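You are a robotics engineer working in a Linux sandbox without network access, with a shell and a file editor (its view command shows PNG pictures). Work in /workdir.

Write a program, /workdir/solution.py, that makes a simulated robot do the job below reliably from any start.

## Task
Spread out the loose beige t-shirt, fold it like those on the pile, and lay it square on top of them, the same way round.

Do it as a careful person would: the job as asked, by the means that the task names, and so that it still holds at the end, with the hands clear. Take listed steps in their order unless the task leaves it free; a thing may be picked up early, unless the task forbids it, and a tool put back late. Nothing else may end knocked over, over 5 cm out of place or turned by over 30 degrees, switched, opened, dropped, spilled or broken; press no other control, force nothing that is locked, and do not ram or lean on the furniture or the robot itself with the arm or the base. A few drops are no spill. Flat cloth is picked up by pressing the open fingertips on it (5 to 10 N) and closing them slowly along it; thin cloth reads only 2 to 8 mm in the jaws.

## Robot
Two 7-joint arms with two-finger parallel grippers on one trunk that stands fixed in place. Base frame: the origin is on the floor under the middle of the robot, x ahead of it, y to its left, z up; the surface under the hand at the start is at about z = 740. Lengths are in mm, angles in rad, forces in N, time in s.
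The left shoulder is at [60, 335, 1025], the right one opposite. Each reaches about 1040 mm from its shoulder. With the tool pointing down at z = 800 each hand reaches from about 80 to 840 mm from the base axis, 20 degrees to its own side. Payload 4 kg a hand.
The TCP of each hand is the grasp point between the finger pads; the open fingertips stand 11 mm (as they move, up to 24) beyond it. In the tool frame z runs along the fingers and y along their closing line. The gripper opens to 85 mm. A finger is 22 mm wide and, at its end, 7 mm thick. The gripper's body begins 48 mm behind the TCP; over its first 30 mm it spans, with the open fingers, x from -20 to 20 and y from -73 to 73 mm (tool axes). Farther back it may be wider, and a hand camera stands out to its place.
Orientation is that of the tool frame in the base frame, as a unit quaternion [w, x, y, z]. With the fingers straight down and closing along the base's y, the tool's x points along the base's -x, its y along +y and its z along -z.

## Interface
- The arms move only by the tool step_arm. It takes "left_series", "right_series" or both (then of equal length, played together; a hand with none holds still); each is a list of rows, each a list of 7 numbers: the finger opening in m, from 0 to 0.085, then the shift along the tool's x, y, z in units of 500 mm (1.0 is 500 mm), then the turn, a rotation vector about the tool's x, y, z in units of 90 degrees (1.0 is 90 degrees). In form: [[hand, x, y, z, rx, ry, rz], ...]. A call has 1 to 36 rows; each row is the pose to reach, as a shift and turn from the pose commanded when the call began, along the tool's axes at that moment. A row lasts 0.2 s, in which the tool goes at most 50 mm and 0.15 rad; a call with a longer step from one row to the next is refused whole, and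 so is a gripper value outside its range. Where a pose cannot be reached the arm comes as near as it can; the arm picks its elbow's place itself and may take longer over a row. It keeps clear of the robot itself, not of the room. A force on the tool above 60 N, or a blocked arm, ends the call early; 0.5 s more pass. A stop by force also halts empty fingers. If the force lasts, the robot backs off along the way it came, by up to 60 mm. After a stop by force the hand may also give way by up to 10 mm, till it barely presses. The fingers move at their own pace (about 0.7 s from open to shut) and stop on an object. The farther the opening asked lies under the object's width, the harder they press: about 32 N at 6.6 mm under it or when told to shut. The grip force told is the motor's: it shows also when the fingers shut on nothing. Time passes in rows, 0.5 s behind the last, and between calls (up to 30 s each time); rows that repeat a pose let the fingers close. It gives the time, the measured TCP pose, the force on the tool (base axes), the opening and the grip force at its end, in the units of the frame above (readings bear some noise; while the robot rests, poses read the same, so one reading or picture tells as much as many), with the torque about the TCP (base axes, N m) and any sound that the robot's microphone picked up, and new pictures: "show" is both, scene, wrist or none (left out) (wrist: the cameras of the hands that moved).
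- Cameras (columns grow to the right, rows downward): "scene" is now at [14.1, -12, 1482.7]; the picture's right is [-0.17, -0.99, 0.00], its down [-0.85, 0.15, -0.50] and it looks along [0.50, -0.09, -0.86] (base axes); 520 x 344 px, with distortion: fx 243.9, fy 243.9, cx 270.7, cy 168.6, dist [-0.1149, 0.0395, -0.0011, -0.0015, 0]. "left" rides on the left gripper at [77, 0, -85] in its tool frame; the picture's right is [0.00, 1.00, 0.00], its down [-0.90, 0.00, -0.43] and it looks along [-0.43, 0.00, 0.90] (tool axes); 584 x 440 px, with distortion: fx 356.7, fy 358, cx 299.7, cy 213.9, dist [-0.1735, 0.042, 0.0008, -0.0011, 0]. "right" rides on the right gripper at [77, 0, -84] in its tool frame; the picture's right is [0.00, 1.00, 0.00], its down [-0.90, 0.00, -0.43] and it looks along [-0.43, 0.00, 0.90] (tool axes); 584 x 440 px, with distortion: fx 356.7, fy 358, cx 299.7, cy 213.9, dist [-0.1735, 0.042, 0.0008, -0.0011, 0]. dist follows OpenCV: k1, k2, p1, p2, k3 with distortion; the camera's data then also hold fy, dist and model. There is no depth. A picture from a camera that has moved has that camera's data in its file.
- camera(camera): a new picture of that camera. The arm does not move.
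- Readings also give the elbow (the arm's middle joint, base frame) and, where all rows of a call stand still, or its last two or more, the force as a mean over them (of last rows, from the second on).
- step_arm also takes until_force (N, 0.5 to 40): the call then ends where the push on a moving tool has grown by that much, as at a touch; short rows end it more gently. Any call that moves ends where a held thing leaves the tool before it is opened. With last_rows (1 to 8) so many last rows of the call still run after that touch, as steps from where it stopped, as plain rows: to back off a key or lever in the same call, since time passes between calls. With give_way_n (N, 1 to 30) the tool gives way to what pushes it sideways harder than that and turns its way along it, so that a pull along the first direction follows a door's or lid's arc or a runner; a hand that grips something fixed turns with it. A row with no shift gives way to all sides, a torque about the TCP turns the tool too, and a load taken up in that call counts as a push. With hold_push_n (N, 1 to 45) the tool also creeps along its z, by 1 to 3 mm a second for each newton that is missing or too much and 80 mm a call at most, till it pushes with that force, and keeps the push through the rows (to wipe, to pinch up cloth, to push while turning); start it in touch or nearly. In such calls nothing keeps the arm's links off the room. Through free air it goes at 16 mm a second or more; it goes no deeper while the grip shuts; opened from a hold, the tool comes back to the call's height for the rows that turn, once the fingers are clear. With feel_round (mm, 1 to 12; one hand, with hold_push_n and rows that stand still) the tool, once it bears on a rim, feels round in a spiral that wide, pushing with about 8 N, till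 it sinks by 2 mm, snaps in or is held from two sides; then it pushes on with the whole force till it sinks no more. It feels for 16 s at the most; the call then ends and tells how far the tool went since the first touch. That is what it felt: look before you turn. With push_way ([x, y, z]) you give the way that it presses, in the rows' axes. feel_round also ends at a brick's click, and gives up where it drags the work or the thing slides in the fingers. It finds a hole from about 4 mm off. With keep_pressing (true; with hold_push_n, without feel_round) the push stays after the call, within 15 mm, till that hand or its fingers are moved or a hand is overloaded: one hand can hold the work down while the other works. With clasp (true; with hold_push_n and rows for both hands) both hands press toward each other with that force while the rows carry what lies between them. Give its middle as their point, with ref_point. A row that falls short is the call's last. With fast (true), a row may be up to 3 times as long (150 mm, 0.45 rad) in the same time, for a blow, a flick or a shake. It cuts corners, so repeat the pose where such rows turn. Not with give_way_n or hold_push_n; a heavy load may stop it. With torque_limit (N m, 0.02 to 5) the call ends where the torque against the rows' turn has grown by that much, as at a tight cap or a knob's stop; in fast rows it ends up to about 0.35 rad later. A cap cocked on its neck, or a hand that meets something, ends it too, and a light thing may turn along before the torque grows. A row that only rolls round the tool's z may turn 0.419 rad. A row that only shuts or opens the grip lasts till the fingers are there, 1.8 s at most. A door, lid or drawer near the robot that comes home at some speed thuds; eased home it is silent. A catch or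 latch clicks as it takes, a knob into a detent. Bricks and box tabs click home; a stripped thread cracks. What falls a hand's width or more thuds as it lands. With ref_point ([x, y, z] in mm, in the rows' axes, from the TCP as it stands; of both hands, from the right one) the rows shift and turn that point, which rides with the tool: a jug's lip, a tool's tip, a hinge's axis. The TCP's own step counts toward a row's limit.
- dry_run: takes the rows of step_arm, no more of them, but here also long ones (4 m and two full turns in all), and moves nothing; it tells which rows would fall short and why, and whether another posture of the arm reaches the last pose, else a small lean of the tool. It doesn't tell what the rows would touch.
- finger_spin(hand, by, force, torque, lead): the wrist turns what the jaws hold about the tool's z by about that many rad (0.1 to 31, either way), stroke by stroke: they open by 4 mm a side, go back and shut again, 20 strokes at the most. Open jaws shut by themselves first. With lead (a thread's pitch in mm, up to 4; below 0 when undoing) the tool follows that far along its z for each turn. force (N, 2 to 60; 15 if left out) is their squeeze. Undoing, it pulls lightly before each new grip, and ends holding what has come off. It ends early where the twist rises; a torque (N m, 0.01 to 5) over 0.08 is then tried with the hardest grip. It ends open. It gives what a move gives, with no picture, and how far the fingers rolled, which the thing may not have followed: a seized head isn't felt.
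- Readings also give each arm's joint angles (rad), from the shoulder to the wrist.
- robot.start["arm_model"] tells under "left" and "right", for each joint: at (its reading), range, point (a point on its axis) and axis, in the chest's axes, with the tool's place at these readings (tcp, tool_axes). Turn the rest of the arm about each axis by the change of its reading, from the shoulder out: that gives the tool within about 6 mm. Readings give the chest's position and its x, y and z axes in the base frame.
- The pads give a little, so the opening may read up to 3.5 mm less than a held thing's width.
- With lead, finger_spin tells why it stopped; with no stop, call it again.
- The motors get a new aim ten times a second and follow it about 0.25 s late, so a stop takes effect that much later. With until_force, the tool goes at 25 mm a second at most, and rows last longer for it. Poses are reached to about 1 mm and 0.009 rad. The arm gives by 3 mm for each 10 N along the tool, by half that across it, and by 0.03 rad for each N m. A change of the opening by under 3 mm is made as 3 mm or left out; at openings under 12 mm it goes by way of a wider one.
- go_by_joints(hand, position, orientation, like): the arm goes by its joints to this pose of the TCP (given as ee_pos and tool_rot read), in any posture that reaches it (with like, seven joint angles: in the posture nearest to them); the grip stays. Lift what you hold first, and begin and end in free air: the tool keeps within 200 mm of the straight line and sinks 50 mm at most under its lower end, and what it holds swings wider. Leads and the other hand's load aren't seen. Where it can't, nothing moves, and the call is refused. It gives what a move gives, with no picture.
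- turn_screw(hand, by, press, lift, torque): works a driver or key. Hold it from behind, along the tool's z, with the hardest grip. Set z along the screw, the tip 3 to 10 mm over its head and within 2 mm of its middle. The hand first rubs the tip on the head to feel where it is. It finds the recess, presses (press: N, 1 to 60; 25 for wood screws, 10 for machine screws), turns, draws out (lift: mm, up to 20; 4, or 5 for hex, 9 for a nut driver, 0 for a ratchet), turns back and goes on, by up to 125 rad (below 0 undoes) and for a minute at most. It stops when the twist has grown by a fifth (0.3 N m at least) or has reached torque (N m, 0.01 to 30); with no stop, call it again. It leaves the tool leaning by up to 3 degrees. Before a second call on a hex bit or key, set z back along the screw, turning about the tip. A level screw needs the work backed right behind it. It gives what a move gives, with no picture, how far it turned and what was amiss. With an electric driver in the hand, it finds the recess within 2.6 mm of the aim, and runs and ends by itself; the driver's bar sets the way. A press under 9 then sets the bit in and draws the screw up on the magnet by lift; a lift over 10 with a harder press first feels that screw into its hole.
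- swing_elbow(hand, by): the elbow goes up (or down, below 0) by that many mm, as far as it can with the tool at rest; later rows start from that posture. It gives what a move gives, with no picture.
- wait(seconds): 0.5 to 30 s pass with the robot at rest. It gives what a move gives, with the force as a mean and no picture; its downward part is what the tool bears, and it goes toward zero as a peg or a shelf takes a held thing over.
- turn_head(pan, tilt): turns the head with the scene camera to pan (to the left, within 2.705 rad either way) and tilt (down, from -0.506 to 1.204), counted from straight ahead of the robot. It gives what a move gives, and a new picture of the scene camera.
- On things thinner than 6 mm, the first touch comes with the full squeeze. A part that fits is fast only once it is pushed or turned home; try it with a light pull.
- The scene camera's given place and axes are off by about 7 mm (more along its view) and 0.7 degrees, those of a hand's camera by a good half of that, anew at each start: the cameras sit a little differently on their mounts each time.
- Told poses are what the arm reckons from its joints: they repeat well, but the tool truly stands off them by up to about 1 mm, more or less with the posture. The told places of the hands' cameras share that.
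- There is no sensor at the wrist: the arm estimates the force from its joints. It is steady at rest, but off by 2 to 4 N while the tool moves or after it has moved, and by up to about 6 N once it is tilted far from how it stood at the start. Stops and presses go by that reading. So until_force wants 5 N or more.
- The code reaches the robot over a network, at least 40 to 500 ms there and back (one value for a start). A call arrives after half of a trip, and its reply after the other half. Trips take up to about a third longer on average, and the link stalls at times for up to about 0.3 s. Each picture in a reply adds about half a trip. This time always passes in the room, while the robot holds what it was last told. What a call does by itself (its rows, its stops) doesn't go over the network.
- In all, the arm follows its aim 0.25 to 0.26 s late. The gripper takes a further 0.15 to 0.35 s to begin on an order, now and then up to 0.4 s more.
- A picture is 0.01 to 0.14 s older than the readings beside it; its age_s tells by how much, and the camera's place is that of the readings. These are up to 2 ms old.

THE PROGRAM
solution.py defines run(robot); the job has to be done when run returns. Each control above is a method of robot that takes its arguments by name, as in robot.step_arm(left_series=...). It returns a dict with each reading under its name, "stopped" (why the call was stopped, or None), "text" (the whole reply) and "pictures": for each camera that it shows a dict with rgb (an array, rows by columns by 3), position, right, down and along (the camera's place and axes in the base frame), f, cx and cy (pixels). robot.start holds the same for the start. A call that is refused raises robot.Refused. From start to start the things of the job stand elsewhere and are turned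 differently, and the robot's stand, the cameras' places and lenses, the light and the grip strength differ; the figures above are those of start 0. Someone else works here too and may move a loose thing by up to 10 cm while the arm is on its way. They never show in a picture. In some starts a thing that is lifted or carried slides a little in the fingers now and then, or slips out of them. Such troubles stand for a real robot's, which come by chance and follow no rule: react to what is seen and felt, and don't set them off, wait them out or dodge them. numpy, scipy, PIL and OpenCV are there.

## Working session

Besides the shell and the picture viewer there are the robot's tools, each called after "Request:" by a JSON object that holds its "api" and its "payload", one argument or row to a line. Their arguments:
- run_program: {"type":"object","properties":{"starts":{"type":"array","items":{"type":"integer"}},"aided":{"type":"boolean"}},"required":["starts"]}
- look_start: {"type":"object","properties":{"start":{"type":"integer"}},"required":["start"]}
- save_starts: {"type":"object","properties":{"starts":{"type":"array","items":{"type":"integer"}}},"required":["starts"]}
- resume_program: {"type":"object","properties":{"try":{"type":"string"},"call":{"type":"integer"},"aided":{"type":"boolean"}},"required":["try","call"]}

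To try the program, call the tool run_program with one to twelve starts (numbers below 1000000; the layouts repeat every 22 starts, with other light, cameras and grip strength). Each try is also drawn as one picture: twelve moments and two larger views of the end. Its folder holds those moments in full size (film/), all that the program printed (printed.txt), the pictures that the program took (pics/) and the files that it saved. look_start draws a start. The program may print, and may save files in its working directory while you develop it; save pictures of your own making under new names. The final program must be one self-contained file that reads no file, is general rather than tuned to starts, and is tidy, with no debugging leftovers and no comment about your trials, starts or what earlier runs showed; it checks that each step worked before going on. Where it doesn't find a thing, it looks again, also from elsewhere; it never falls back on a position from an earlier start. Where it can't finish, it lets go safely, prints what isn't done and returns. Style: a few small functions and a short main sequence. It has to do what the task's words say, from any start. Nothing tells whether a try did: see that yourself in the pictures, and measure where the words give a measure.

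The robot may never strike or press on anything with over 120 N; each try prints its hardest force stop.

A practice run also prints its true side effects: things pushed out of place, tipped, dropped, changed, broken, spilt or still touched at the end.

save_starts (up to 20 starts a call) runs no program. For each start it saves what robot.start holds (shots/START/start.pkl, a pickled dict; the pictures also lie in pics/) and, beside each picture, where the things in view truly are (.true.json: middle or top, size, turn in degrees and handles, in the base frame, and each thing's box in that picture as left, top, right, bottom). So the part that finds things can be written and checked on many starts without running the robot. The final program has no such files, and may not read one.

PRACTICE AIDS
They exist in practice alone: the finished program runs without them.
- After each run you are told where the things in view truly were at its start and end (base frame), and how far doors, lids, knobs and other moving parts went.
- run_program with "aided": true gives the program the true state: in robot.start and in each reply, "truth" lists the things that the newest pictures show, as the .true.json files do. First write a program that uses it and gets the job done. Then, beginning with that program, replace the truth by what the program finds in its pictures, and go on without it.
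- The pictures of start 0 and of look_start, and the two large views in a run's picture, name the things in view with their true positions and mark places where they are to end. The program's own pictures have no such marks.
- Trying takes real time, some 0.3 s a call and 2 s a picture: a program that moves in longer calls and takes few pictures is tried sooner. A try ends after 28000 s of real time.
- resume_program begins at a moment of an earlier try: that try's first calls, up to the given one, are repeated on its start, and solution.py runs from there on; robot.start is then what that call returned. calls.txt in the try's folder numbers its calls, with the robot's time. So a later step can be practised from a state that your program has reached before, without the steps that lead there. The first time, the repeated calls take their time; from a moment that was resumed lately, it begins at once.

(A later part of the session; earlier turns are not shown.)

```bash
cd /workdir && cat dbg.py; cat tg.py; cat v8.py | head -60; cat st.sh; ls; ls runs | tail -15
```

```text
# ---- practice logging
import pickle as _pk, time as _tm, sys as _sys, traceback as _tb
_LOG=open('log.txt','w'); _PICS=[]
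np.set_printoptions(precision=1,suppress=True,linewidth=200)
def _log(*a): print(*a,file=_LOG,flush=True)
def _who():
    f=_sys._getframe(2); n=[]
    while f and f.f_code.co_name not in('run','_main'): n.append(f.f_code.co_name); f=f.f_back
    n=[x for x in n if x not in('call','follow','go','<dictcomp>','<genexpr>','<listcomp>','_shirt')][::-1]; return '.'.join(n)
class _Robot:
    def __init__(s,r): s._r=r; s.start=r.start; s.Refused=r.Refused; s.n=0
    def __getattr__(s,name):
        def f(**kw):
            t0=_tm.time(); tag=_who()
            try: o=getattr(s._r,name)(**kw)
            except s.Refused as e: _log('REFUSED',tag,e); raise
            s.n+=1
            if 'left_ee_pos' in o:
                keep=[l for l in o['text'].split('\n') if 'reach' in l or 'short' in l or 'slid' in l or 'sound' in l]
                _log(f"[{s.n}] {tag} t={o['t']} real={_tm.time()-t0:.0f}",*[f"{h[0]}:{np.round(o[h+'_ee_pos']).astype(int).tolist()} F{np.round(o[h+'_force']).astype(int).tolist()} g{o[h+'_finger_gap']}" for h in HANDS],o['stopped'] or '',*keep)
            if o.get('pictures'): _PICS.append({'t':o.get('t'),'pictures':o['pictures'],'truth':o.get('truth'),'tag':tag,'n':s.n})
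            return o
        return f
_oshirt=Bench.shirt
def _shirt(b):
    s=_oshirt(b); _PICS[-1]['tag']=s.shape; _PICS[-1]['errors']=b.errors
    _log('SEE',s.shape,round(s.misfit,1),s.neck,round(s.angle,1),{k:round(float(v[1])) for k,v in s.creases.items()},'far',b.far_edge,'top',b.top,'pile',b.pile.middle(),b.pile.size(),round(b.pile.angle,1))
    for t in _PICS[-1]['truth'] or []:
        if 'own_corners' in t: _log('   truth',np.int_(t['own_corners']).tolist(),t['neck'],t['lies_open'],t['top_z'])
    return s
Bench.shirt=_shirt
_main=run
def run(robot):
    try: _main(_Robot(robot))
    except Exception: _log('CRASH',_tb.format_exc())
    finally: _pk.dump(_PICS,open('log.pkl','wb'))
# tg.py RUN tag[:cam[:n]] box res cols [starts] ; box relative to (xe, pile_y+490), or with prefix p relative to the pile's middle
import sys,glob,re
from lib import *
PILES=[[469, -594], [419, -444], [419, -494], [469, -494], [419, -494], [419, -494], [419, -494], [419, -494], [419, -494], [419, -394], [419, -494], [469, -594], [419, -494], [419, -544], [419, -544], [419, -394], [419, -494], [419, -494], [469, -594], [419, -494], [419, -544], [419, -494]]
runs=sorted(glob.glob(f'runs/{int(sys.argv[1]):03d}_*'),key=lambda s:int(re.findall(r'\d+',s)[-1]))
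onp=sys.argv[3][0]=='p'; raw=sys.argv[3]=='raw'
rel=None if raw else [int(v) for v in sys.argv[3].lstrip('p').split(',')]; res=float(sys.argv[4]); cols=int(sys.argv[5]); ims=[]
only=[int(v) for v in sys.argv[6].split(',')] if len(sys.argv)>6 else None
for r in runs:
    k=int(r.split('start')[-1])
    if only and k not in only: continue
    p=PILES[k%22]; c=p if onp else (p[0]-229,p[1]+490)
    L=[l for l in pickle.load(open(r+'/log.pkl','rb')) if l['pictures']]
    for it in sys.argv[2].split(','):
        tag,cam,n=(it.split(':')+['scene','0'][len(it.split(':'))-1:])
        P=[l for l in L if cam in l['pictures'] and l['tag']==tag]
        if len(P)<=max(int(n),0): continue
        pic=P[int(n)]['pictures'][cam]
        if raw: im=cv2.resize(pic['rgb'],None,fx=1/res,fy=1/res,interpolation=cv2.INTER_AREA)
        else:
            box=(c[0]+rel[0],c[0]+rel[1],c[1]+rel[2],c[1]+rel[3]); im=grid(ortho(pic,792 if onp else 745,box,res)[0],box,res)
            if onp: cv2.rectangle(im,(int((rel[3]-143)/res),int((rel[1]-186)/res)),(int((rel[3]+143)/res),int((rel[1]+186)/res)),(0,255,0))
        cv2.putText(im,f"{k} {it}",(45,32),0,.55,(255,0,0),2); ims.append(im)
H=max(i.shape[0] for i in ims); W=max(i.shape[1] for i in ims); ims=[np.pad(i,((0,H-i.shape[0]),(0,W-i.shape[1]),(0,0))) for i in ims]
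while len(ims)%cols: ims.append(np.zeros_like(ims[0]))
save('pics/s.png',np.vstack([np.hstack(ims[i:i+cols]) for i in range(0,len(ims),cols)]))
import pickle,glob,time
from p1 import *
import lib,v6
np.set_printoptions(precision=1,suppress=True,linewidth=160)
def pic(l,c): return dict({k:(np.array(v) if k in AXES+('position',) else v) for k,v in l['pictures'][c].items()},camera=c)
def draw(p,s,z=CLOTH,box=(150,950,-500,550),res=2.,marks=()):
    im=np.ascontiguousarray(lib.ortho(p,z,box,res)[0]); px=lambda P:np.int32(np.c_[(box[3]-P[:,1])/res,(box[1]-P[:,0])/res]*8)
    for q in px(s.outline[::3])//8: cv2.circle(im,tuple(map(int,q)),0,(0,255,0))
    cv2.polylines(im,[px(q@turn(s.angle).T+s.neck) for q in s.pieces],True,(255,0,0),1,cv2.LINE_AA,3)
    for m in marks: cv2.drawMarker(im,tuple(map(int,px(np.array([m]))[0]//8)),(0,0,255),cv2.MARKER_CROSS,9)
    return im
def sheet(ims,cols):
    H=max(i.shape[0] for i in ims); W=max(i.shape[1] for i in ims); ims=[np.pad(i,((0,H-i.shape[0]),(0,W-i.shape[1]),(0,0))) for i in ims]
    while len(ims)%cols: ims.append(np.zeros_like(ims[0]))
    lib.save('pics/s.png',np.vstack([np.hstack(ims[i:i+cols]) for i in range(0,len(ims),cols)]))
if __name__=='__main__':
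  ims=[]
  for r in sorted(glob.glob('runs/019_*')):
    L={l['tag']:l for l in pickle.load(open(r+'/log.pkl','rb')) if l['pictures']}
    t=[t for t in L['head']['truth'] if t['name']=='beige t-shirt'][0]; o,th=v6.frame(t)
    pt=[t for t in L['pile']['truth'] if t['name']=='folded beige t-shirt']; pc=max(pt,key=lambda t:t['centre'][2])['centre']
    t0=time.time(); sc=pic(L['head'],'scene'); P=patches_in(cloth_in(*top_view(sc,CLOTH))); c=GRID[P[0]].mean(0); pp=GRID[P[1]].mean(0)
    E=mounting_errors(sc,[pic(L[t],h) for t in 'ACB' for h in HANDS],c); t1=time.time()
    sc=remounted(sc,E['scene']); far=far_edge_of_table(sc,c)
    s=Shirt(outline_near(sc,c,CLOTH),{**HEM_UP,**SLEEVE_IN}); t2=time.time()
    pw=remounted(pic(L['pile'],'right'),E['right']); z=height_of_top(sc,pw,pp); t3=time.time()
    p=Shirt(outline_near(pw,pp,z-6),FOLDED); k=p.creases; mid=p.at((PEAK-k['fold'][1])/2,(k['left'][1]-k['right'][1])/2)
    print(r[-2:],len(P),'far',far-pc[0]+229,'neck',(s.neck-o)@turn(th),round(s.angle-th,1),*s.creases.values(),round(s.misfit,1),'| pile rough',pp-pc[:2],z,mid-pc[:2],round(p.angle,1),np.array([PEAK+k['fold'][1],k['left'][1]+k['right'][1],p.misfit]),np.diff([t0,t1,t2,t3]))
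    if len(ims)<4: ims+=[draw(sc,s,box=(int(c[0]-300),int(c[0]+320),int(c[1]-350),int(c[1]+400)),res=1.3,marks=[c[:2] for c in t['own_corners']]),draw(pw,p,z-6,(pc[0]-220,pc[0]+220,pc[1]-200,pc[1]+200),.95)]
  sheet(ims,4)
for r in runs/$1_*; do echo "${r##*start}: $(grep SEE $r/log.txt | awk '{printf "%s ", $2}') | $(cat $r/printed.txt | cut -c1-150 | tr '\n' ';') $(grep CRASH $r/log.txt)"; done
base.py
base2.py
cal.pkl
dbg.py
e1.py
e10.py
e11.py
e12.py
e13.py
e2.py
e3.py
e4.py
e5.py
e6.py
e7.py
e8.py
e9.py
lay.py
lib.py
mock.py
mont.py
multi.py
p1.py
p2.py
pics
ref.npy
runs
sheet.py
shots
solution.py
st.sh
start0
tg.py
top.py
tops.py
v1.py
v10.py
v11.py
v2.py
v3.py
v4.py
v5.py
v6.py
v7.py
v8.py
v9.py
vis.py
020_start55
020_start57
020_start59
020_start62
020_start65
021_start44
021_start45
021_start46
021_start47
021_start48
021_start49
021_start53
021_start55
021_start57
021_start59
```

```bash
cd /workdir && cut -c1-230 runs/021_start46/log.txt | tail -75; ls runs/021_start46 runs/021_start46/film
```

```text
[46] turn_down_hem t=120.2 real=8 l:[451, 398, 1049] F[-2, -1, 1] g50.7 r:[450, -399, 1049] F[0, 2, 0] g50.0 
[47] shirt.cloth_patches.park t=121.7 real=2 l:[451, 398, 1049] F[-2, -1, 0] g50.7 r:[560, -481, 1119] F[0, 0, -1] g50.0 
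[48] shirt.cloth_patches.park t=123.3 real=1 l:[560, 480, 1121] F[-3, -1, 0] g50.7 r:[560, -481, 1120] F[0, 0, -1] g50.0 
[49] shirt.cloth_patches t=124.3 real=1 l:[560, 480, 1120] F[-3, -1, 0] g50.7 r:[560, -481, 1119] F[0, 0, -1] g50.0 
SEE flat 6.7 [791.  -35.9] 0.6 {'end': 615} far 900.0 top 772.0 pile [ 419.1 -493.3] [360.3 279.6] 0.8
   truth [[171, 179, 673], [175, -278, 668], [620, -356, 750], [666, 313, 741]] [795.0, -46.0, 742.0] 0.91 767.0
[50] slide.approach.hover t=128.5 real=4 l:[729, 146, 817] F[-1, 0, 0] g40.9 r:[738, -186, 816] F[-1, 0, -1] g40.1 
[51] slide.press.hover t=130.3 real=4 l:[730, 149, 771] F[-2, -1, 0] g40.9 r:[738, -187, 772] F[1, 0, -1] g40.1 
[52] slide.press.grip t=131.7 real=8 l:[730, 148, 767] F[-4, 0, 7] g40.9 r:[738, -187, 766] F[-3, 0, 7] g40.5 
[53] slide.shift t=134.1 real=21 l:[811, 185, 766] F[-4, -2, 6] g40.5 r:[817, -149, 766] F[-5, 0, 5] g40.5 
[54] slide.shift t=135.1 real=7 l:[811, 187, 830] F[0, -1, -1] g40.1 r:[816, -149, 831] F[-2, 0, -1] g40.1 
[55] shirt.cloth_patches.park t=138.0 real=2 l:[560, 479, 1122] F[-2, -1, 1] g40.1 r:[817, -149, 831] F[-2, 0, 0] g40.1 
[56] shirt.cloth_patches.park t=141.5 real=3 l:[560, 479, 1121] F[-2, -1, 2] g40.1 r:[558, -479, 1121] F[0, 1, -2] g40.1 
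[57] shirt.cloth_patches t=142.6 real=1 l:[560, 479, 1121] F[-2, -1, 2] g40.1 r:[559, -479, 1121] F[0, 2, -2] g40.1 
SEE flat 6.7 [862.5 -15. ] 0.6 {'end': 675} far 900.0 top 772.0 pile [ 419.1 -493.3] [360.3 279.6] 0.8
   truth [[192, 208, 746], [195, -261, 759], [717, -351, 749], [732, 337, 741]] [863.0, -14.0, 742.0] 0.99 759.0
[58] fold_side.hover t=147.3 real=3 l:[560, 479, 1121] F[-2, -2, 2] g40.1 r:[244, 104, 900] F[-1, 0, -1] g50.0 
[59] fold_side.approach.hover t=150.6 real=2 l:[812, 110, 815] F[-2, -1, -2] g50.0 r:[246, 104, 816] F[-1, 1, 1] g50.0 
[60] fold_side.pinch.press.hover t=152.2 real=3 l:[812, 111, 771] F[-2, -2, 0] g50.0 r:[246, 104, 771] F[-2, 1, 0] g50.0 
[61] fold_side.pinch.press.grip t=153.6 real=6 l:[814, 110, 765] F[-4, -1, 5] g50.4 r:[244, 105, 763] F[1, 0, 7] g50.4 
[62] fold_side.pinch.grip t=159.1 real=33 l:[816, 108, 768] F[-1, -2, 7] g4.0 r:[244, 106, 766] F[-1, 2, 6] g3.2 
[63] fold_side.shift t=164.7 real=38 l:[819, 134, 772] F[-2, -3, 3] g4.4 r:[237, 129, 770] F[2, -3, 2] g3.2 
[64] fold_side.release.grip t=166.1 real=8 l:[818, 136, 769] F[0, -1, 0] g25.3 r:[237, 129, 769] F[0, -1, 0] g25.3 
[65] fold_side.release.shift t=167.8 real=6 l:[819, 136, 859] F[-2, -2, -1] g25.3 r:[237, 129, 858] F[1, 2, -1] g25.3 
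[66] shirt.cloth_patches.park t=172.6 real=4 l:[819, 136, 859] F[0, -1, -2] g25.3 r:[561, -477, 1122] F[1, 1, 0] g25.3 
[67] shirt.cloth_patches.park t=175.8 real=2 l:[559, 480, 1121] F[-1, 0, 0] g25.3 r:[561, -477, 1122] F[1, 2, 0] g25.3 
[68] shirt.cloth_patches t=176.8 real=1 l:[559, 480, 1120] F[-1, 0, 0] g25.3 r:[561, -477, 1122] F[1, 2, 0] g25.3 
SEE left folded 3.5 [867.2  16.8] 0.3 {'left': 131, 'end': 675} far 900.0 top 772.0 pile [ 419.1 -493.3] [360.3 279.6] 0.8
   truth [[192, 64, 741], [204, -226, 762], [731, -321, 748], [750, -60, 749]] [860.0, 19.0, 742.0] 0.74 769.0
[69] fold_side.hover t=182.1 real=3 l:[256, -110, 899] F[-3, -1, 2] g50.4 r:[561, -477, 1122] F[1, 2, 0] g25.3 
[70] fold_side.approach.hover t=186.1 real=3 l:[252, -110, 815] F[-1, 1, 1] g50.4 r:[819, -109, 815] F[-1, 3, -2] g50.4 
[71] fold_side.pinch.press.hover t=188.4 real=8 l:[253, -110, 771] F[-3, 0, 1] g50.4 r:[819, -105, 771] F[-2, 0, -3] g50.4 
[72] fold_side.pinch.press.grip t=189.8 real=7 l:[251, -111, 763] F[-2, 0, 5] g50.4 r:[822, -105, 765] F[-4, 0, 4] g50.7 
[73] fold_side.pinch.grip t=195.3 real=38 l:[251, -111, 766] F[-2, 2, 6] g4.0 r:[824, -107, 768] F[-3, 0, 5] g4.8 
[74] fold_side.shift t=201.0 real=43 l:[244, -136, 770] F[1, 2, 3] g4.0 r:[828, -129, 770] F[0, 4, 2] g3.2 
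[75] fold_side.release.grip t=203.2 real=17 l:[244, -136, 770] F[0, 0, 1] g25.3 r:[828, -129, 771] F[1, 0, -3] g25.3 
[76] fold_side.release.shift t=204.3 real=7 l:[244, -135, 860] F[-4, 0, 1] g25.3 r:[828, -130, 856] F[-1, 2, -1] g25.3 
[77] shirt.cloth_patches.park t=208.5 real=3 l:[562, 480, 1120] F[-4, 1, -2] g25.3 r:[828, -130, 856] F[0, 1, -2] g25.3 
[78] shirt.cloth_patches.park t=211.8 real=2 l:[562, 478, 1120] F[-3, 2, -2] g25.3 r:[560, -479, 1122] F[1, 0, 0] g25.3 
[79] shirt.cloth_patches t=212.8 real=2 l:[562, 479, 1120] F[-3, 2, -2] g25.3 r:[560, -479, 1121] F[1, 0, 0] g25.3 
SEE strip 3.7 [867.3 -15.7] 0.1 {'left': 141, 'right': 128, 'end': 675} far 900.0 top 772.0 pile [ 419.1 -493.3] [360.3 279.6] 0.8
   truth [[195, 62, 742], [218, -31, 742], [753, 45, 748], [745, -61, 741]] [863.0, -15.0, 742.0] 0.51 770.0
[80] fold_in_half.approach.hover t=216.8 real=4 l:[518, 97, 814] F[-2, 0, 1] g50.0 r:[518, -116, 814] F[-1, 1, 0] g50.0 
[81] fold_in_half.pinch.press.hover t=218.6 real=7 l:[517, 97, 770] F[0, 0, -2] g50.0 r:[519, -115, 771] F[0, 1, 1] g50.0 
[82] fold_in_half.pinch.press.grip t=219.9 real=9 l:[518, 96, 765] F[-4, 2, 8] g50.7 r:[519, -115, 765] F[0, 2, 5] g50.4 
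[83] fold_in_half.pinch.grip t=223.7 real=31 l:[518, 96, 768] F[-2, 1, 6] g3.6 r:[519, -115, 768] F[2, 3, 6] g2.1 
[84] fold_in_half.pinch.release.grip t=225.9 real=15 l:[518, 96, 768] F[-3, 1, 7] g3.6 r:[519, -115, 769] F[0, 2, 1] g50.0 
[85] fold_in_half.pinch.release.shift t=226.7 real=5 l:[519, 96, 768] F[-2, 1, 6] g3.6 r:[518, -116, 810] F[0, 2, -1] g50.0 
[86] fold_in_half.pinch.hover t=227.4 real=4 l:[519, 96, 768] F[-2, 1, 7] g3.6 r:[518, -105, 814] F[0, 1, -1] g50.0 
[87] fold_in_half.pinch.press.hover t=228.9 real=9 l:[519, 96, 768] F[-3, 1, 7] g3.6 r:[518, -105, 771] F[1, 1, 1] g50.0 
[88] fold_in_half.pinch.press.grip t=230.3 real=11 l:[518, 96, 768] F[-2, 1, 6] g3.6 r:[518, -104, 765] F[-2, 0, 9] g50.7 
[89] fold_in_half.pinch.grip t=232.6 real=21 l:[518, 96, 768] F[-2, 1, 6] g3.6 r:[521, -104, 768] F[0, 0, 11] g4.4 
[90] fold_in_half.shift t=239.0 real=65 l:[324, 100, 776] F[0, 1, 4] g3.6 r:[326, -108, 776] F[2, 1, 6] g4.0 
[91] fold_in_half.release.grip t=241.2 real=22 l:[324, 100, 778] F[-2, 1, 0] g29.6 r:[327, -108, 777] F[-2, 0, 1] g30.0 
[92] fold_in_half.release.shift t=242.3 real=9 l:[325, 100, 865] F[-1, -2, 1] g29.6 r:[325, -108, 863] F[0, 1, -1] g30.0 
[93] shirt.cloth_patches.park t=245.8 real=3 l:[559, 480, 1120] F[0, 0, -1] g29.6 r:[325, -108, 863] F[0, 0, -1] g30.0 
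[94] shirt.cloth_patches.park t=250.0 real=4 l:[559, 480, 1120] F[0, 0, 0] g29.6 r:[560, -480, 1119] F[0, 0, 1] g30.0 
[95] shirt.cloth_patches t=251.1 real=2 l:[559, 480, 1120] F[0, 0, 0] g29.6 r:[560, -480, 1119] F[0, 0, 0] g30.0 
SEE folded 4.7 [654.1 -19.7] -0.5 {'left': 149, 'right': 132, 'end': 350} far 900.0 top 772.0 pile [ 419.1 -493.3] [360.3 279.6] 0.8
   truth [[618, 65, 748], [609, -52, 744], [549, 51, 757], [541, -54, 750]] [652.0, -18.0, 742.0] 0.28 778.0
[96] lay_on_pile.from_above t=254.2 real=3 l:[559, 480, 1120] F[-1, 0, -1] g29.6 r:[358, -495, 1272] F[-1, 0, 0] g0.0 
[97] lay_on_pile.from_above t=257.9 real=4 l:[559, 480, 1120] F[-1, 1, 0] g29.6 r:[427, -10, 1260] F[0, 1, -1] g0.0 
[98] lay_on_pile.approach.hover t=261.8 real=3 l:[595, 120, 816] F[-2, 2, -1] g58.7 r:[593, -139, 813] F[-2, 0, -1] g58.0 
[99] lay_on_pile.pinch.press.hover t=263.4 real=10 l:[594, 120, 772] F[0, -2, 2] g58.7 r:[593, -140, 772] F[-2, 1, 1] g58.0 
[100] lay_on_pile.pinch.press.grip t=264.7 real=12 l:[594, 120, 770] F[0, -2, 7] g59.3 r:[594, -139, 767] F[-4, 2, 6] g58.3 
[101] lay_on_pile.pinch.grip t=267.9 real=38 l:[595, 111, 774] F[2, -9, 8] g4.8 r:[595, -133, 770] F[-2, 8, 8] g4.4 
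[102] lay_on_pile t=271.8 real=39 l:[396, 109, 1137] F[0, -4, -2] g4.8 r:[396, -132, 1136] F[-2, 4, -3] g4.0 
[103] lay_on_pile t=279.6 real=73 l:[515, -372, 845] F[-2, -4, 0] g4.8 r:[519, -620, 848] F[0, 5, -2] g4.0 
[104] lay_on_pile t=280.3 real=9 l:[521, -372, 819] F[-1, -3, 2] g4.8 r:[525, -617, 820] F[-2, 3, 0] g4.0 
[105] lay_on_pile.release.grip t=281.5 real=11 l:[524, -370, 818] F[-2, 0, 1] g34.8 r:[524, -617, 821] F[-1, 1, -1] g35.1 
[106] lay_on_pile.release.shift t=282.8 real=7 l:[523, -370, 918] F[-1, 0, 0] g34.8 r:[524, -617, 920] F[-1, 3, -2] g35.1 
[107] park t=288.3 real=5 l:[562, 478, 1121] F[-1, 1, -1] g34.8 r:[524, -617, 920] F[-1, 1, -1] g35.1 
[108] park t=290.6 real=2 l:[561, 479, 1120] F[-2, 1, -1] g34.8 r:[559, -480, 1120] F[0, 1, -1] g35.1 
[109] from_above t=292.3 real=3 l:[561, 479, 1121] F[-2, 1, -1] g34.8 r:[358, -493, 1293] F[-2, 0, 0] g0.0 
[110] park t=295.1 real=3 l:[561, 479, 1120] F[-3, 1, -1] g34.8 r:[559, -480, 1120] F[0, 2, 0] g0.0 
runs/021_start46:
calls.txt
film
film.png
log.pkl
log.txt
pics
printed.txt
solution.py

runs/021_start46/film:
00_0s.png
01_22s.png
02_38s.png
03_56s.png
04_77s.png
05_100s.png
06_120s.png
07_143s.png
08_177s.png
09_213s.png
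10_251s.png
11_295s.png
```

```bash
cd /workdir && grep -n "SEE" runs/021_start49/log.txt | cut -c1-250; tail -32 runs/021_start49/log.txt | cut -c1-200; echo; tail -22 runs/021_start48/log.txt | cut -c1-300
```

```text
13:SEE heaped 3.9 [608.4  21.2] 0.7 {'hem': 335, 'sleeve': 170} far 900.0 top 768.0 pile [ 419.5 -493.6] [360.9 280.1] 0.8
23:SEE heaped 3.5 [822.5   3.2] -0.8 {'hem': 333, 'sleeve': 177} far 900.0 top 768.0 pile [ 419.5 -493.6] [360.9 280.1] 0.8
34:SEE hem up 6.0 [831.4 -14.5] 1.4 {'hem': 332} far 900.0 top 768.0 pile [ 419.5 -493.6] [360.9 280.1] 0.8
55:SEE flat 6.1 [790.1 -21.3] 0.2 {'end': 634} far 900.0 top 768.0 pile [ 419.5 -493.6] [360.9 280.1] 0.8
61:SEE flat 6.0 [790.1 -21.5] 0.2 {'end': 634} far 900.0 top 768.0 pile [ 419.5 -493.6] [360.9 280.1] 0.8
67:SEE flat 6.0 [790.1 -22.3] 0.1 {'end': 634} far 900.0 top 768.0 pile [ 419.5 -493.6] [360.9 280.1] 0.8
73:SEE flat 6.0 [790.  -21.4] 0.2 {'end': 634} far 900.0 top 768.0 pile [ 419.5 -493.6] [360.9 280.1] 0.8
79:SEE flat 6.1 [790. -22.] 0.1 {'end': 634} far 900.0 top 768.0 pile [ 419.5 -493.6] [360.9 280.1] 0.8
89:SEE flat 6.2 [863.  -12.4] -0.1 {'end': 675} far 900.0 top 768.0 pile [ 419.5 -493.6] [360.9 280.1] 0.8
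102:SEE left folded 3.6 [866.4  19.6] -0.7 {'left': 130, 'end': 672} far 900.0 top 768.0 pile [ 419.5 -493.6] [360.9 280.1] 0.8
115:SEE strip 3.6 [867.3 -12.5] -0.4 {'left': 141, 'right': 126, 'end': 665} far 900.0 top 768.0 pile [ 419.5 -493.6] [360.9 280.1] 0.8
127:SEE folded 4.7 [651.3  -6. ] -0.9 {'left': 148, 'right': 149, 'end': 342} far 900.0 top 768.0 pile [ 419.5 -493.6] [360.9 280.1] 0.8
[93] shirt.cloth_patches.park t=251.5 real=4 l:[561, 477, 1123] F[0, 0, 0] g24.8 r:[824, -128, 855] F[2, -1, 0] g25.3 
[94] shirt.cloth_patches.park t=254.7 real=2 l:[561, 477, 1123] F[1, 0, 0] g24.8 r:[560, -480, 1120] F[1, 0, -1] g25.3 
[95] shirt.cloth_patches t=255.8 real=1 l:[561, 477, 1123] F[1, 0, 0] g24.8 r:[560, -480, 1119] F[2, 0, 0] g25.3 
SEE strip 3.6 [867.3 -12.5] -0.4 {'left': 141, 'right': 126, 'end': 665} far 900.0 top 768.0 pile [ 419.5 -493.6] [360.9 280.1] 0.8
   truth [[197, 67, 742], [255, -31, 747], [786, 30, 755], [745, -58, 742]] [861.0, -10.0, 742.0] 0.5 773.0
[96] fold_in_half.approach.hover t=260.2 real=4 l:[517, 106, 814] F[-1, 1, 1] g49.7 r:[517, -103, 816] F[1, 1, 1] g50.4 
[97] fold_in_half.pinch.press.hover t=262.1 real=8 l:[518, 105, 771] F[0, -1, 2] g49.7 r:[517, -103, 770] F[0, 0, 0] g50.4 
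[98] fold_in_half.pinch.press.grip t=263.5 real=10 l:[518, 105, 766] F[1, 0, 5] g49.7 r:[517, -103, 763] F[0, -1, 8] g50.8 
[99] fold_in_half.pinch.grip t=269.2 real=53 l:[519, 105, 768] F[2, -1, 7] g3.7 r:[519, -102, 766] F[-1, 1, 10] g3.9 
[100] fold_in_half.shift t=275.7 real=61 l:[325, 112, 776] F[3, -1, 3] g3.7 r:[324, -107, 773] F[4, 1, 4] g3.9 
[101] fold_in_half.release.grip t=277.9 real=18 l:[323, 112, 775] F[1, -1, 2] g30.4 r:[324, -107, 774] F[2, 1, 0] g29.9 
[102] fold_in_half.release.shift t=279.7 real=9 l:[323, 111, 865] F[0, 0, 1] g30.4 r:[323, -106, 860] F[2, 1, 0] g29.9 
[103] shirt.cloth_patches.park t=283.1 real=3 l:[560, 482, 1118] F[0, -2, 1] g30.4 r:[323, -106, 861] F[2, 1, 0] g29.9 
[104] shirt.cloth_patches.park t=286.7 real=3 l:[561, 481, 1118] F[1, 0, 1] g30.4 r:[562, -481, 1119] F[0, 1, 0] g29.9 
[105] shirt.cloth_patches t=287.8 real=2 l:[561, 481, 1118] F[1, 0, 1] g30.4 r:[562, -480, 1119] F[0, 1, 0] g29.9 
SEE folded 4.7 [651.3  -6. ] -0.9 {'left': 148, 'right': 149, 'end': 342} far 900.0 top 768.0 pile [ 419.5 -493.6] [360.9 280.1] 0.8
   truth [[598, 114, 742], [594, -55, 745], [574, 38, 772], [542, -51, 748]] [650.0, -7.0, 742.0] 0.29 792.0
[106] lay_on_pile.from_above t=290.1 real=3 l:[561, 481, 1118] F[0, 0, 1] g30.4 r:[357, -493, 1268] F[1, 0, 0] g0.0 
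[107] lay_on_pile.from_above t=293.3 real=4 l:[561, 481, 1118] F[1, 0, 1] g30.4 r:[429, -3, 1261] F[1, 0, -1] g0.0 
[108] lay_on_pile.approach.hover t=297.2 real=4 l:[589, 139, 815] F[1, 0, -1] g58.4 r:[592, -143, 816] F[1, 1, 0] g57.5 
[109] lay_on_pile.pinch.press.hover t=298.9 real=11 l:[589, 138, 772] F[-1, -1, 2] g58.9 r:[591, -146, 770] F[1, 0, 1] g57.5 
[110] lay_on_pile.pinch.press.grip t=300.3 real=14 l:[590, 137, 770] F[-2, -1, 6] g59.1 r:[592, -144, 767] F[0, -1, 6] g58.4 
[111] lay_on_pile.pinch.grip t=302.9 real=32 l:[590, 131, 773] F[0, -6, 10] g7.1 r:[591, -140, 771] F[0, 4, 10] g3.9 
[112] lay_on_pile t=306.7 real=44 l:[398, 130, 1122] F[0, -4, -2] g6.4 r:[399, -139, 1123] F[0, 2, -1] g3.7 
[113] lay_on_pile t=314.5 real=80 l:[508, -358, 837] F[0, -4, 0] g6.4 r:[510, -634, 840] F[0, 4, 1] g3.7 
[114] lay_on_pile t=315.5 real=13 l:[516, -358, 816] F[-1, -3, 0] g6.4 r:[520, -631, 816] F[0, 3, 0] g3.7 
[115] lay_on_pile.release.grip t=317.7 real=21 l:[518, -359, 816] F[0, 1, -1] g35.2 r:[520, -632, 816] F[0, 0, 0] g34.7 
[116] lay_on_pile.release.shift t=319.0 real=7 l:[517, -359, 915] F[1, -1, 0] g35.2 r:[520, -630, 916] F[0, 0, 0] g34.7 
[117] park t=324.6 real=4 l:[563, 479, 1122] F[0, -1, 0] g35.2 r:[520, -630, 916] F[1, -1, 0] g34.7 
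[118] park t=326.7 real=2 l:[563, 479, 1122] F[0, -1, 2] g35.2 r:[560, -480, 1119] F[1, -1, 0] g34.7 
[119] from_above t=328.5 real=2 l:[563, 479, 1122] F[1, -1, 1] g35.2 r:[360, -494, 1289] F[1, 0, 0] g0.0 
[120] park t=331.4 real=3 l:[563, 479, 1122] F[0, 0, 2] g35.2 r:[558, -479, 1120] F[1, 0, 0] g0.0 

    raise Trouble('a hand fell short of its goal')
<run_path>.Trouble: a hand fell short of its goal

During handling of the above exception, another exception occurred:

Traceback (most recent call last):
  File "solution.py", line 723, in run
    try: _main(_Robot(robot))
         ~~~~~^^^^^^^^^^^^^^^
  File "solution.py", line 687, in run
    arms.let_go()
    ~~~~~~~~~~~^^
  File "solution.py", line 433, in let_go
    self.park()
    ~~~~~~~~~^^
  File "solution.py", line 423, in park
    self.follow({hand: [(np.r_[place[:2], max(place[2], TABLE + 180)], attitude), self.parked(hand)]})
    ~~~~~~~~~~~^^^^^^^^^^^^^^^^^^^^^^^^^^^^^^^^^^^^^^^^^^^^^^^^^^^^^^^^^^^^^^^^^^^^^^^^^^^^^^^^^^^^^^^
  File "solution.py", line 365, in follow
    raise Trouble('a hand fell short of its goal')
<run_path>.Trouble: a hand fell short of its goal
```

```bash
cd /workdir && cat lib.py; python tg.py 21 "strip,folded,lay_on_pile.from_above:right:1" -60,720,-260,260 1.6 6 46,49; cp pics/s.png pics/s1.png; python tg.py 21 "from_above:right:0,survey.from_above:right:0" p-300,300,-260,400 1.3 4 46,49; cp pics/s.png pics/s2.png; grep -n -v "^\[" runs/021_start48/log.txt | cut -c1-200| head -40
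```

```text
import numpy as np, cv2, pickle, time
from scipy.spatial.transform import Rotation as Rot

def project(pic, P):
    d = np.asarray(P, float) - pic['position']
    z = d @ pic['along']
    zz = np.maximum(z, 1e-3)
    x, y = d @ pic['right'] / zz, d @ pic['down'] / zz
    k1, k2, p1, p2, k3 = pic.get('dist', [0]*5)
    r2 = x*x + y*y
    g = 1 + k1*r2 + k2*r2**2 + k3*r2**3
    u = pic['cx'] + pic['f']*(x*g + 2*p1*x*y + p2*(r2+2*x*x))
    v = pic['cy'] + pic.get('fy', pic['f'])*(y*g + p1*(r2+2*y*y) + 2*p2*x*y)
    bad = (z < 1) | (r2 > 3.0)
    return np.where(bad, -1e4, u), np.where(bad, -1e4, v)

def ortho(pic, z=742, box=(100, 1000, -850, 850), res=1.0):
    xs = np.arange(box[1], box[0], -res); ys = np.arange(box[3], box[2], -res)
    X, Y = np.meshgrid(xs, ys, indexing='ij')
    u, v = project(pic, np.stack([X, Y, np.full_like(X, z, dtype=float)], -1))
    im = cv2.remap(pic['rgb'], u.astype(np.float32), v.astype(np.float32), cv2.INTER_CUBIC)
    h, w = pic['rgb'].shape[:2]
    return im, (u > 1) & (u < w-2) & (v > 1) & (v < h-2)

def grid(im, box, res, step=100):
    im = np.ascontiguousarray(im)
    for x in range(int(np.ceil(box[0]/step))*step, int(box[1]), step):
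        r = int((box[1]-x)/res); cv2.line(im, (0, r), (12, r), (255, 255, 0)); cv2.putText(im, str(x), (14, r+4), 0, .4, (255, 255, 0))
        for y in range(int(np.ceil(box[2]/step))*step, int(box[3]), step):
            c = int((box[3]-y)/res); cv2.drawMarker(im, (c, r), (255, 0, 0), cv2.MARKER_CROSS, 5)
    for y in range(int(np.ceil(box[2]/step))*step, int(box[3]), step):
        c = int((box[3]-y)/res); cv2.putText(im, str(y), (c-12, 12), 0, .4, (255, 255, 0))
    return im
def save(name, im): cv2.imwrite(name, im[:, :, ::-1])
13:SEE heaped 3.7 [699.1 -31. ] -0.2 {'hem': 335, 'sleeve': 172} far 900.0 top 768.0 pile [ 420.1 -492.8] [362.5 281.3] 0.6
14:   truth [[524, 335, 748], [759, -102, 742], [478, -163, 752], [570, 324, 741]] [701.0, -38.0, 742.0] 0.54 774.0
19:SEE heaped 3.7 [699.  -30.1] -0.1 {'hem': 335, 'sleeve': 173} far 900.0 top 768.0 pile [ 420.1 -492.8] [362.5 281.3] 0.6
20:   truth [[524, 335, 748], [759, -102, 742], [478, -163, 752], [570, 324, 741]] [701.0, -38.0, 742.0] 0.54 774.0
25:SEE heaped 3.7 [698.9 -30. ] -0.1 {'hem': 335, 'sleeve': 173} far 900.0 top 768.0 pile [ 420.1 -492.8] [362.5 281.3] 0.6
26:   truth [[524, 335, 748], [759, -102, 742], [478, -163, 752], [570, 324, 741]] [701.0, -38.0, 742.0] 0.54 774.0
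31:SEE heaped 3.7 [698.5 -28.8] 0.0 {'hem': 335, 'sleeve': 174} far 900.0 top 768.0 pile [ 420.1 -492.8] [362.5 281.3] 0.6
32:   truth [[524, 335, 748], [759, -102, 742], [478, -163, 752], [570, 324, 741]] [701.0, -38.0, 742.0] 0.54 774.0
37:SEE heaped 3.8 [699.  -30.9] -0.2 {'hem': 335, 'sleeve': 172} far 900.0 top 768.0 pile [ 420.1 -492.8] [362.5 281.3] 0.6
38:   truth [[524, 335, 748], [759, -102, 742], [478, -163, 752], [570, 324, 741]] [701.0, -38.0, 742.0] 0.54 774.0
43:SEE heaped 3.7 [699.1 -29.8] -0.1 {'hem': 335, 'sleeve': 172} far 900.0 top 768.0 pile [ 420.1 -492.8] [362.5 281.3] 0.6
44:   truth [[524, 335, 748], [759, -102, 742], [478, -163, 752], [570, 324, 741]] [701.0, -38.0, 742.0] 0.54 774.0
49:SEE heaped 3.7 [699.1 -29.1] 0.1 {'hem': 335, 'sleeve': 173} far 900.0 top 768.0 pile [ 420.1 -492.8] [362.5 281.3] 0.6
50:   truth [[524, 335, 748], [759, -102, 742], [478, -163, 752], [570, 324, 741]] [701.0, -38.0, 742.0] 0.54 774.0
55:SEE heaped 3.8 [699.1 -31.1] -0.2 {'hem': 335, 'sleeve': 172} far 900.0 top 768.0 pile [ 420.1 -492.8] [362.5 281.3] 0.6
56:   truth [[524, 335, 748], [759, -102, 742], [478, -163, 752], [570, 324, 741]] [701.0, -38.0, 742.0] 0.54 774.0
61:SEE heaped 3.7 [699. -30.] -0.1 {'hem': 335, 'sleeve': 173} far 900.0 top 768.0 pile [ 420.1 -492.8] [362.5 281.3] 0.6
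62:   truth [[524, 335, 748], [759, -102, 742], [478, -163, 752], [570, 324, 741]] [701.0, -38.0, 742.0] 0.54 774.0
67:SEE heaped 3.7 [698.5 -29.8] -0.2 {'hem': 334, 'sleeve': 173} far 900.0 top 768.0 pile [ 420.1 -492.8] [362.5 281.3] 0.6
68:   truth [[524, 335, 748], [759, -102, 742], [478, -163, 752], [570, 324, 741]] [701.0, -38.0, 742.0] 0.54 774.0
73:SEE heaped 3.7 [699.2 -29.5] 0.0 {'hem': 335, 'sleeve': 173} far 900.0 top 768.0 pile [ 420.1 -492.8] [362.5 281.3] 0.6
74:   truth [[524, 335, 748], [759, -102, 742], [478, -163, 752], [570, 324, 741]] [701.0, -38.0, 742.0] 0.54 774.0
79:SEE heaped 3.7 [698.6 -30.6] -0.2 {'hem': 334, 'sleeve': 172} far 900.0 top 768.0 pile [ 420.1 -492.8] [362.5 281.3] 0.6
80:   truth [[524, 335, 748], [759, -102, 742], [478, -163, 752], [570, 324, 741]] [701.0, -38.0, 742.0] 0.54 774.0
89:SEE heaped 3.4 [822.5  -3.6] -0.4 {'hem': 334, 'sleeve': 175} far 900.0 top 768.0 pile [ 420.1 -492.8] [362.5 281.3] 0.6
90:   truth [[645, 362, 748], [880, -74, 742], [600, -134, 752], [691, 351, 741]] [822.0, -10.0, 742.0] 0.54 775.0
100:CRASH Traceback (most recent call last):
101:  File "solution.py", line 676, in run
102:    step(arms, bench, shirt)
103:    ~~~~^^^^^^^^^^^^^^^^^^^^
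104:  File "solution.py", line 547, in turn_out_sleeve
105:    arms.shift({'right': [[31, -25, 0], [31, -25, 70]]}, step=15)
106:    ~~~~~~~~~~^^^^^^^^^^^^^^^^^^^^^^^^^^^^^^^^^^^^^^^^^^^^^^^^^^^
107:  File "solution.py", line 372, in shift
108:    self.follow({h: [(self.pose(h)[0] + s, self.pose(h)[1]) for s in path] for h, path in shifts.items()}, **options)
109:    ~~~~~~~~~~~^^^^^^^^^^^^^^^^^^^^^^^^^^^^^^^^^^^^^^^^^^^^^^^^^^^^^^^^^^^^^^^^^^^^^^^^^^^^^^^^^^^^^^^^^^^^^^^^^^^^^^
110:  File "solution.py", line 365, in follow
111:    raise Trouble('a hand fell short of its goal')
112:<run_path>.Trouble: a hand fell short of its goal
113:
```

View /workdir/pics/s1.png

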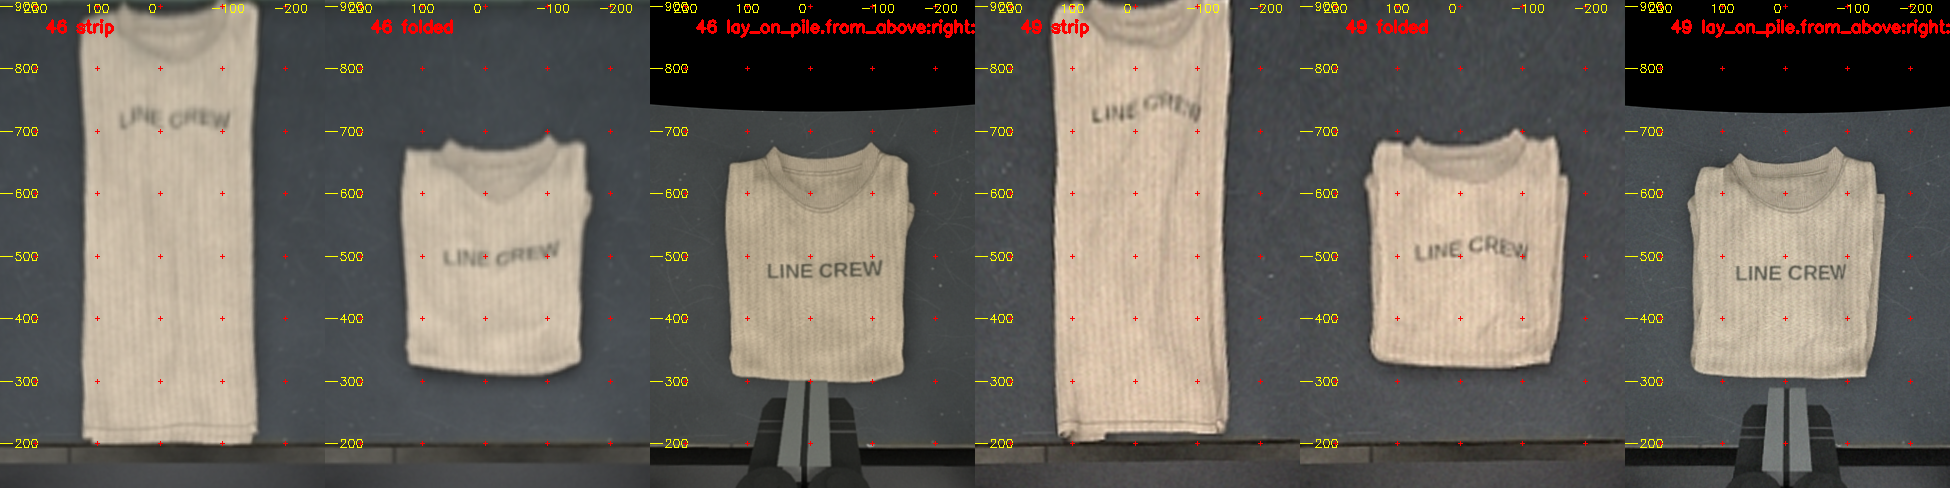

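View /workdir/pics/s2.png

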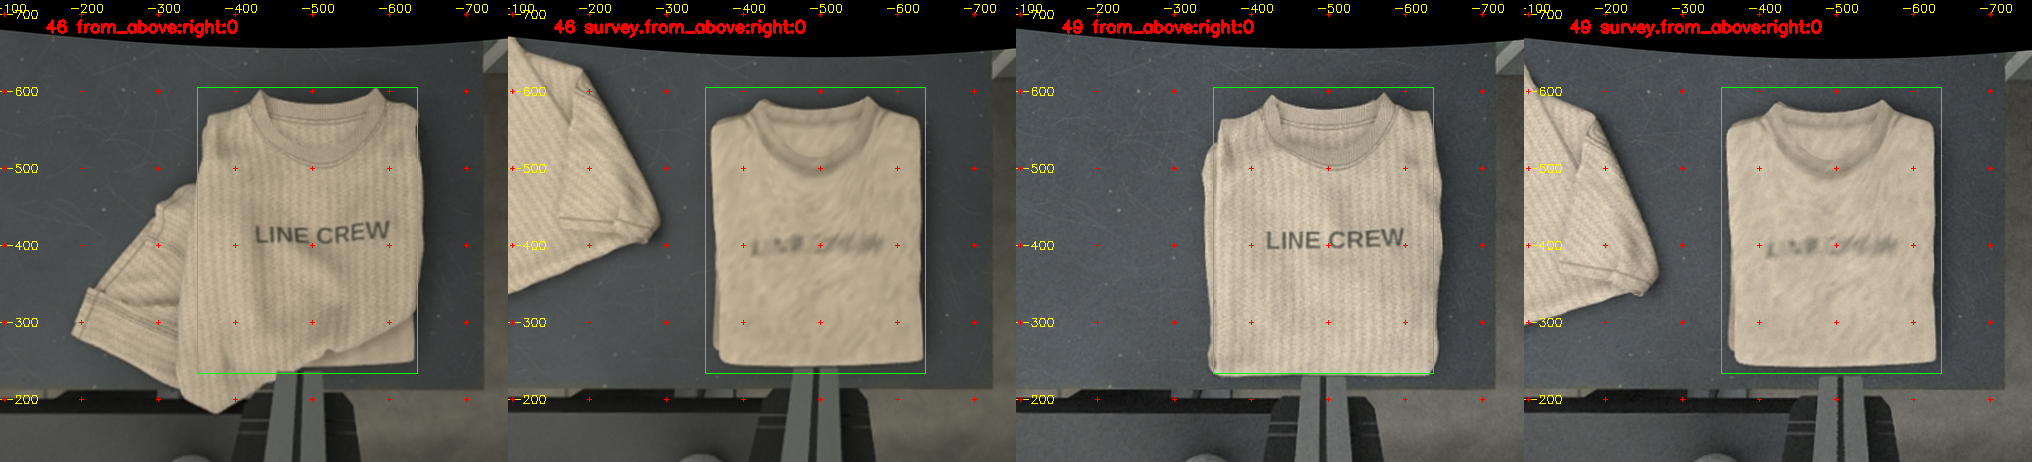

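```bash
cd /workdir && sed -n 88,99p runs/021_start48/log.txt | cut -c1-420; tail -8 runs/021_start48/calls.txt | cut -c1-300; grep -n "turn_out_sleeve" runs/021_start4[69]/log.txt | cut -c1-260; head -c 600 e13.py; for f in e*.py; do echo "$f: $(grep -m3 -E '^\s*(#|\"\"\")' $f | tr '\n' ' ' | cut -c1-200)"; done
```

```text
[65] shirt.cloth_patches t=223.8 real=2 l:[560, 481, 1119] F[0, 0, -2] g40.0 r:[561, -482, 1120] F[2, 1, 0] g40.0 
SEE heaped 3.4 [822.5  -3.6] -0.4 {'hem': 334, 'sleeve': 175} far 900.0 top 768.0 pile [ 420.1 -492.8] [362.5 281.3] 0.6
   truth [[645, 362, 748], [880, -74, 742], [600, -134, 752], [691, 351, 741]] [822.0, -10.0, 742.0] 0.54 775.0
[66] turn_out_sleeve.approach.hover t=227.4 real=4 l:[560, 480, 1119] F[1, 0, -2] g40.0 r:[603, -171, 816] F[0, 0, 0] g40.0 
[67] turn_out_sleeve.pinch.press.hover t=229.7 real=10 l:[560, 481, 1119] F[1, 0, -1] g40.0 r:[603, -172, 774] F[1, 1, 0] g40.0 
[68] turn_out_sleeve.pinch.press.grip t=231.2 real=16 l:[560, 480, 1119] F[1, 0, -2] g40.0 r:[603, -172, 770] F[0, 0, 3] g40.0 
[69] turn_out_sleeve.pinch.grip t=237.2 real=81 l:[560, 480, 1119] F[2, -1, -1] g40.0 r:[603, -171, 771] F[2, 1, 3] g4.0 
[70] turn_out_sleeve t=241.1 real=42 l:[560, 480, 1119] F[0, -1, -2] g40.0 r:[672, -352, 790] F[2, 1, -1] g4.0  right hand out of reach, approached as far as the arm can: row 11 (row 11: joint 7 at its end (1 is at the shoulder); short by 27.0 mm and 0.122 rad)
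[71] turn_out_sleeve.grip t=242.9 real=15 l:[560, 480, 1119] F[0, -1, -2] g40.0 r:[672, -352, 790] F[2, 1, -1] g40.0 
[72] turn_out_sleeve.shift t=244.2 real=7 l:[560, 480, 1119] F[0, -1, -2] g40.0 r:[673, -353, 790] F[2, 0, 0] g40.0  right hand out of reach, approached as far as the arm can: row 1 (row 1: joint 7 at its end (1 is at the shoulder); short by 12.0 mm and 0.0 rad)
[73] let_go.park t=245.5 real=2 l:[560, 480, 1119] F[0, -2, -3] g40.0 r:[672, -353, 800] F[2, 0, -2] g40.0  right hand out of reach, approached as far as the arm can: row 1 (row 1: joint 7 at its end (1 is at the shoulder); short by 33.0 mm and 0.0 rad)
[74] let_go.park t=246.6 real=1 l:[560, 480, 1119] F[0, -2, -2] g40.0 r:[672, -353, 812] F[3, 0, -1] g40.0  right hand out of reach, approached as far as the arm can: row 1 (row 1: joint 7 at its end (1 is at the shoulder); short by 28.0 mm and 0.0 rad)
67 229.7 s step_arm
68 231.2 s step_arm
69 237.2 s step_arm
70 241.1 s step_arm
71 242.9 s step_arm
72 244.2 s step_arm
73 245.5 s step_arm
74 246.6 s step_arm
runs/021_start46/log.txt:25:[22] turn_out_sleeve.approach.hover t=61.5 real=4 l:[561, 480, 1120] F[-3, 0, 2] g40.1 r:[602, -167, 816] F[0, 2, 1] g40.1 
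runs/021_start46/log.txt:26:[23] turn_out_sleeve.pinch.press.hover t=63.9 real=13 l:[561, 480, 1120] F[-3, 0, 2] g40.1 r:[603, -164, 773] F[0, 2, 1] g40.1 
runs/021_start46/log.txt:27:[24] turn_out_sleeve.pinch.press.grip t=65.0 real=11 l:[561, 480, 1120] F[-3, 0, 2] g40.1 r:[603, -165, 769] F[1, 2, 2] g40.1 
runs/021_start46/log.txt:28:[25] turn_out_sleeve.pinch.grip t=70.6 real=55 l:[561, 480, 1120] F[-3, -1, 2] g40.1 r:[604, -165, 770] F[0, 1, 6] g3.6 
runs/021_start46/log.txt:29:[26] turn_out_sleeve t=73.3 real=27 l:[561, 480, 1120] F[-3, -1, 0] g40.1 r:[681, -365, 771] F[-1, 3, 2] g3.6 
runs/021_start46/log.txt:30:[27] turn_out_sleeve.grip t=74.7 real=14 l:[561, 480, 1120] F[-3, 0, 1] g40.1 r:[681, -367, 771] F[1, 0, 1] g40.9 
runs/021_start46/log.txt:31:[28] turn_out_sleeve.shift t=77.0 real=20 l:[561, 480, 1120] F[-3, 0, 0] g40.1 r:[712, -391, 839] F[-1, 2, -2] g40.5 
runs/021_start49/log.txt:25:[22] turn_out_sleeve.approach.hover t=61.4 real=3 l:[560, 479, 1120] F[0, 1, 1] g40.0 r:[602, -161, 817] F[1, 0, -1] g40.0 
runs/021_start49/log.txt:26:[23] turn_out_sleeve.pinch.press.hover t=63.0 real=8 l:[560, 479, 1120] F[0, 1, 1] g40.0 r:[602, -161, 773] F[1, 1, 1] g40.0 
runs/021_start49/log.txt:27:[24] turn_out_sleeve.pinch.press.grip t=64.2 real=13 l:[560, 479, 1120] F[0, 1, 1] g40.0 r:[602, -161, 770] F[0, 1, 2] g40.0 
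runs/021_start49/log.txt:28:[25] turn_out_sleeve.pinch.grip t=69.8 real=60 l:[560, 479, 1120] F[0, 1, 1] g40.0 r:[603, -162, 771] F[0, 0, 4] g3.9 
runs/021_start49/log.txt:29:[26] turn_out_sleeve t=72.7 real=30 l:[560, 479, 1120] F[0, 0, 2] g40.0 r:[677, -361, 771] F[-2, 1, 2] g3.9 
runs/021_start49/log.txt:30:[27] turn_out_sleeve.grip t=74.0 real=17 l:[560, 479, 1120] F[0, 1, 2] g40.0 r:[678, -364, 771] F[1, -1, 2] g40.0 
runs/021_start49/log.txt:31:[28] turn_out_sleeve.shift t=76.2 real=20 l:[560, 479, 1120] F[0, 0, 1] g40.0 r:[708, -388, 840] F[1, 0, -2] g40.0 
def run(robot):
    a=Arms(robot)
    try:
        t=thing(robot.start); k=layout(robot); pile=np.array(PILES[k],float); c=np.array(t['centre'][:2])
        for h in HANDS: a.joints(h,[560,480*SIDE[h],1120],ori(180),[0,0.6,0,1.4,0,1.1,0])
        a.head(0,1.0)
        a.go({'right':([pile[0]+60,pile[1],1200],ori(180))},gap=0,tag='pile',show='wrist')
        a.go({h:([c[0]+130,c[1]+40+190*SIDE[h],1080],ori(180)) for h in HANDS},gap=0,tag='A',show='wrist')
        a.go({h:([c[0]-40,c[1]+40+190*SIDE[h],1080],ori(180)) for h in HANDS},gap=0,tag='C',show='wrist')
        a.go({h:([c[0],c[1]+40+190*e1.py: 
e10.py: 
e11.py:         # sleeve         # hem 
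e12.py: 
e13.py: 
e2.py: 
e3.py: 
e4.py: 
e5.py: 
e6.py:         # sleeve         # hem 
e7.py:         # sleeve         # hem 
e8.py: 
e9.py: grep: warning: stray \ before "
grep: warning: stray \ before "
grep: warning: stray \ before "
grep: warning: stray \ before "
grep: warning: stray \ before "
grep: warning: stray \ before "
grep: warning: stray \ before "
grep: warning: stray \ before "
grep: warning: stray \ before "
grep: warning: stray \ before "
grep: warning: stray \ before "
grep: warning: stray \ before "
grep: warning: stray \ before "
grep: warning: stray \ before "
grep: warning: stray \ before "
grep: warning: stray \ before "
grep: warning: stray \ before "
grep: warning: stray \ before "
grep: warning: stray \ before "
grep: warning: stray \ before "
grep: warning: stray \ before "
grep: warning: stray \ before "
grep: warning: stray \ before "
grep: warning: stray \ before "
grep: warning: stray \ before "
grep: warning: stray \ before "
grep: warning: stray \ before "
grep: warning: stray \ before "
grep: warning: stray \ before "
grep: warning: stray \ before "
grep: warning: stray \ before "
grep: warning: stray \ before "
grep: warning: stray \ before "
grep: warning: stray \ before "
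grep: warning: stray \ before "
grep: warning: stray \ before "
grep: warning: stray \ before "
grep: warning: stray \ before "
grep: warning: stray \ before "
```

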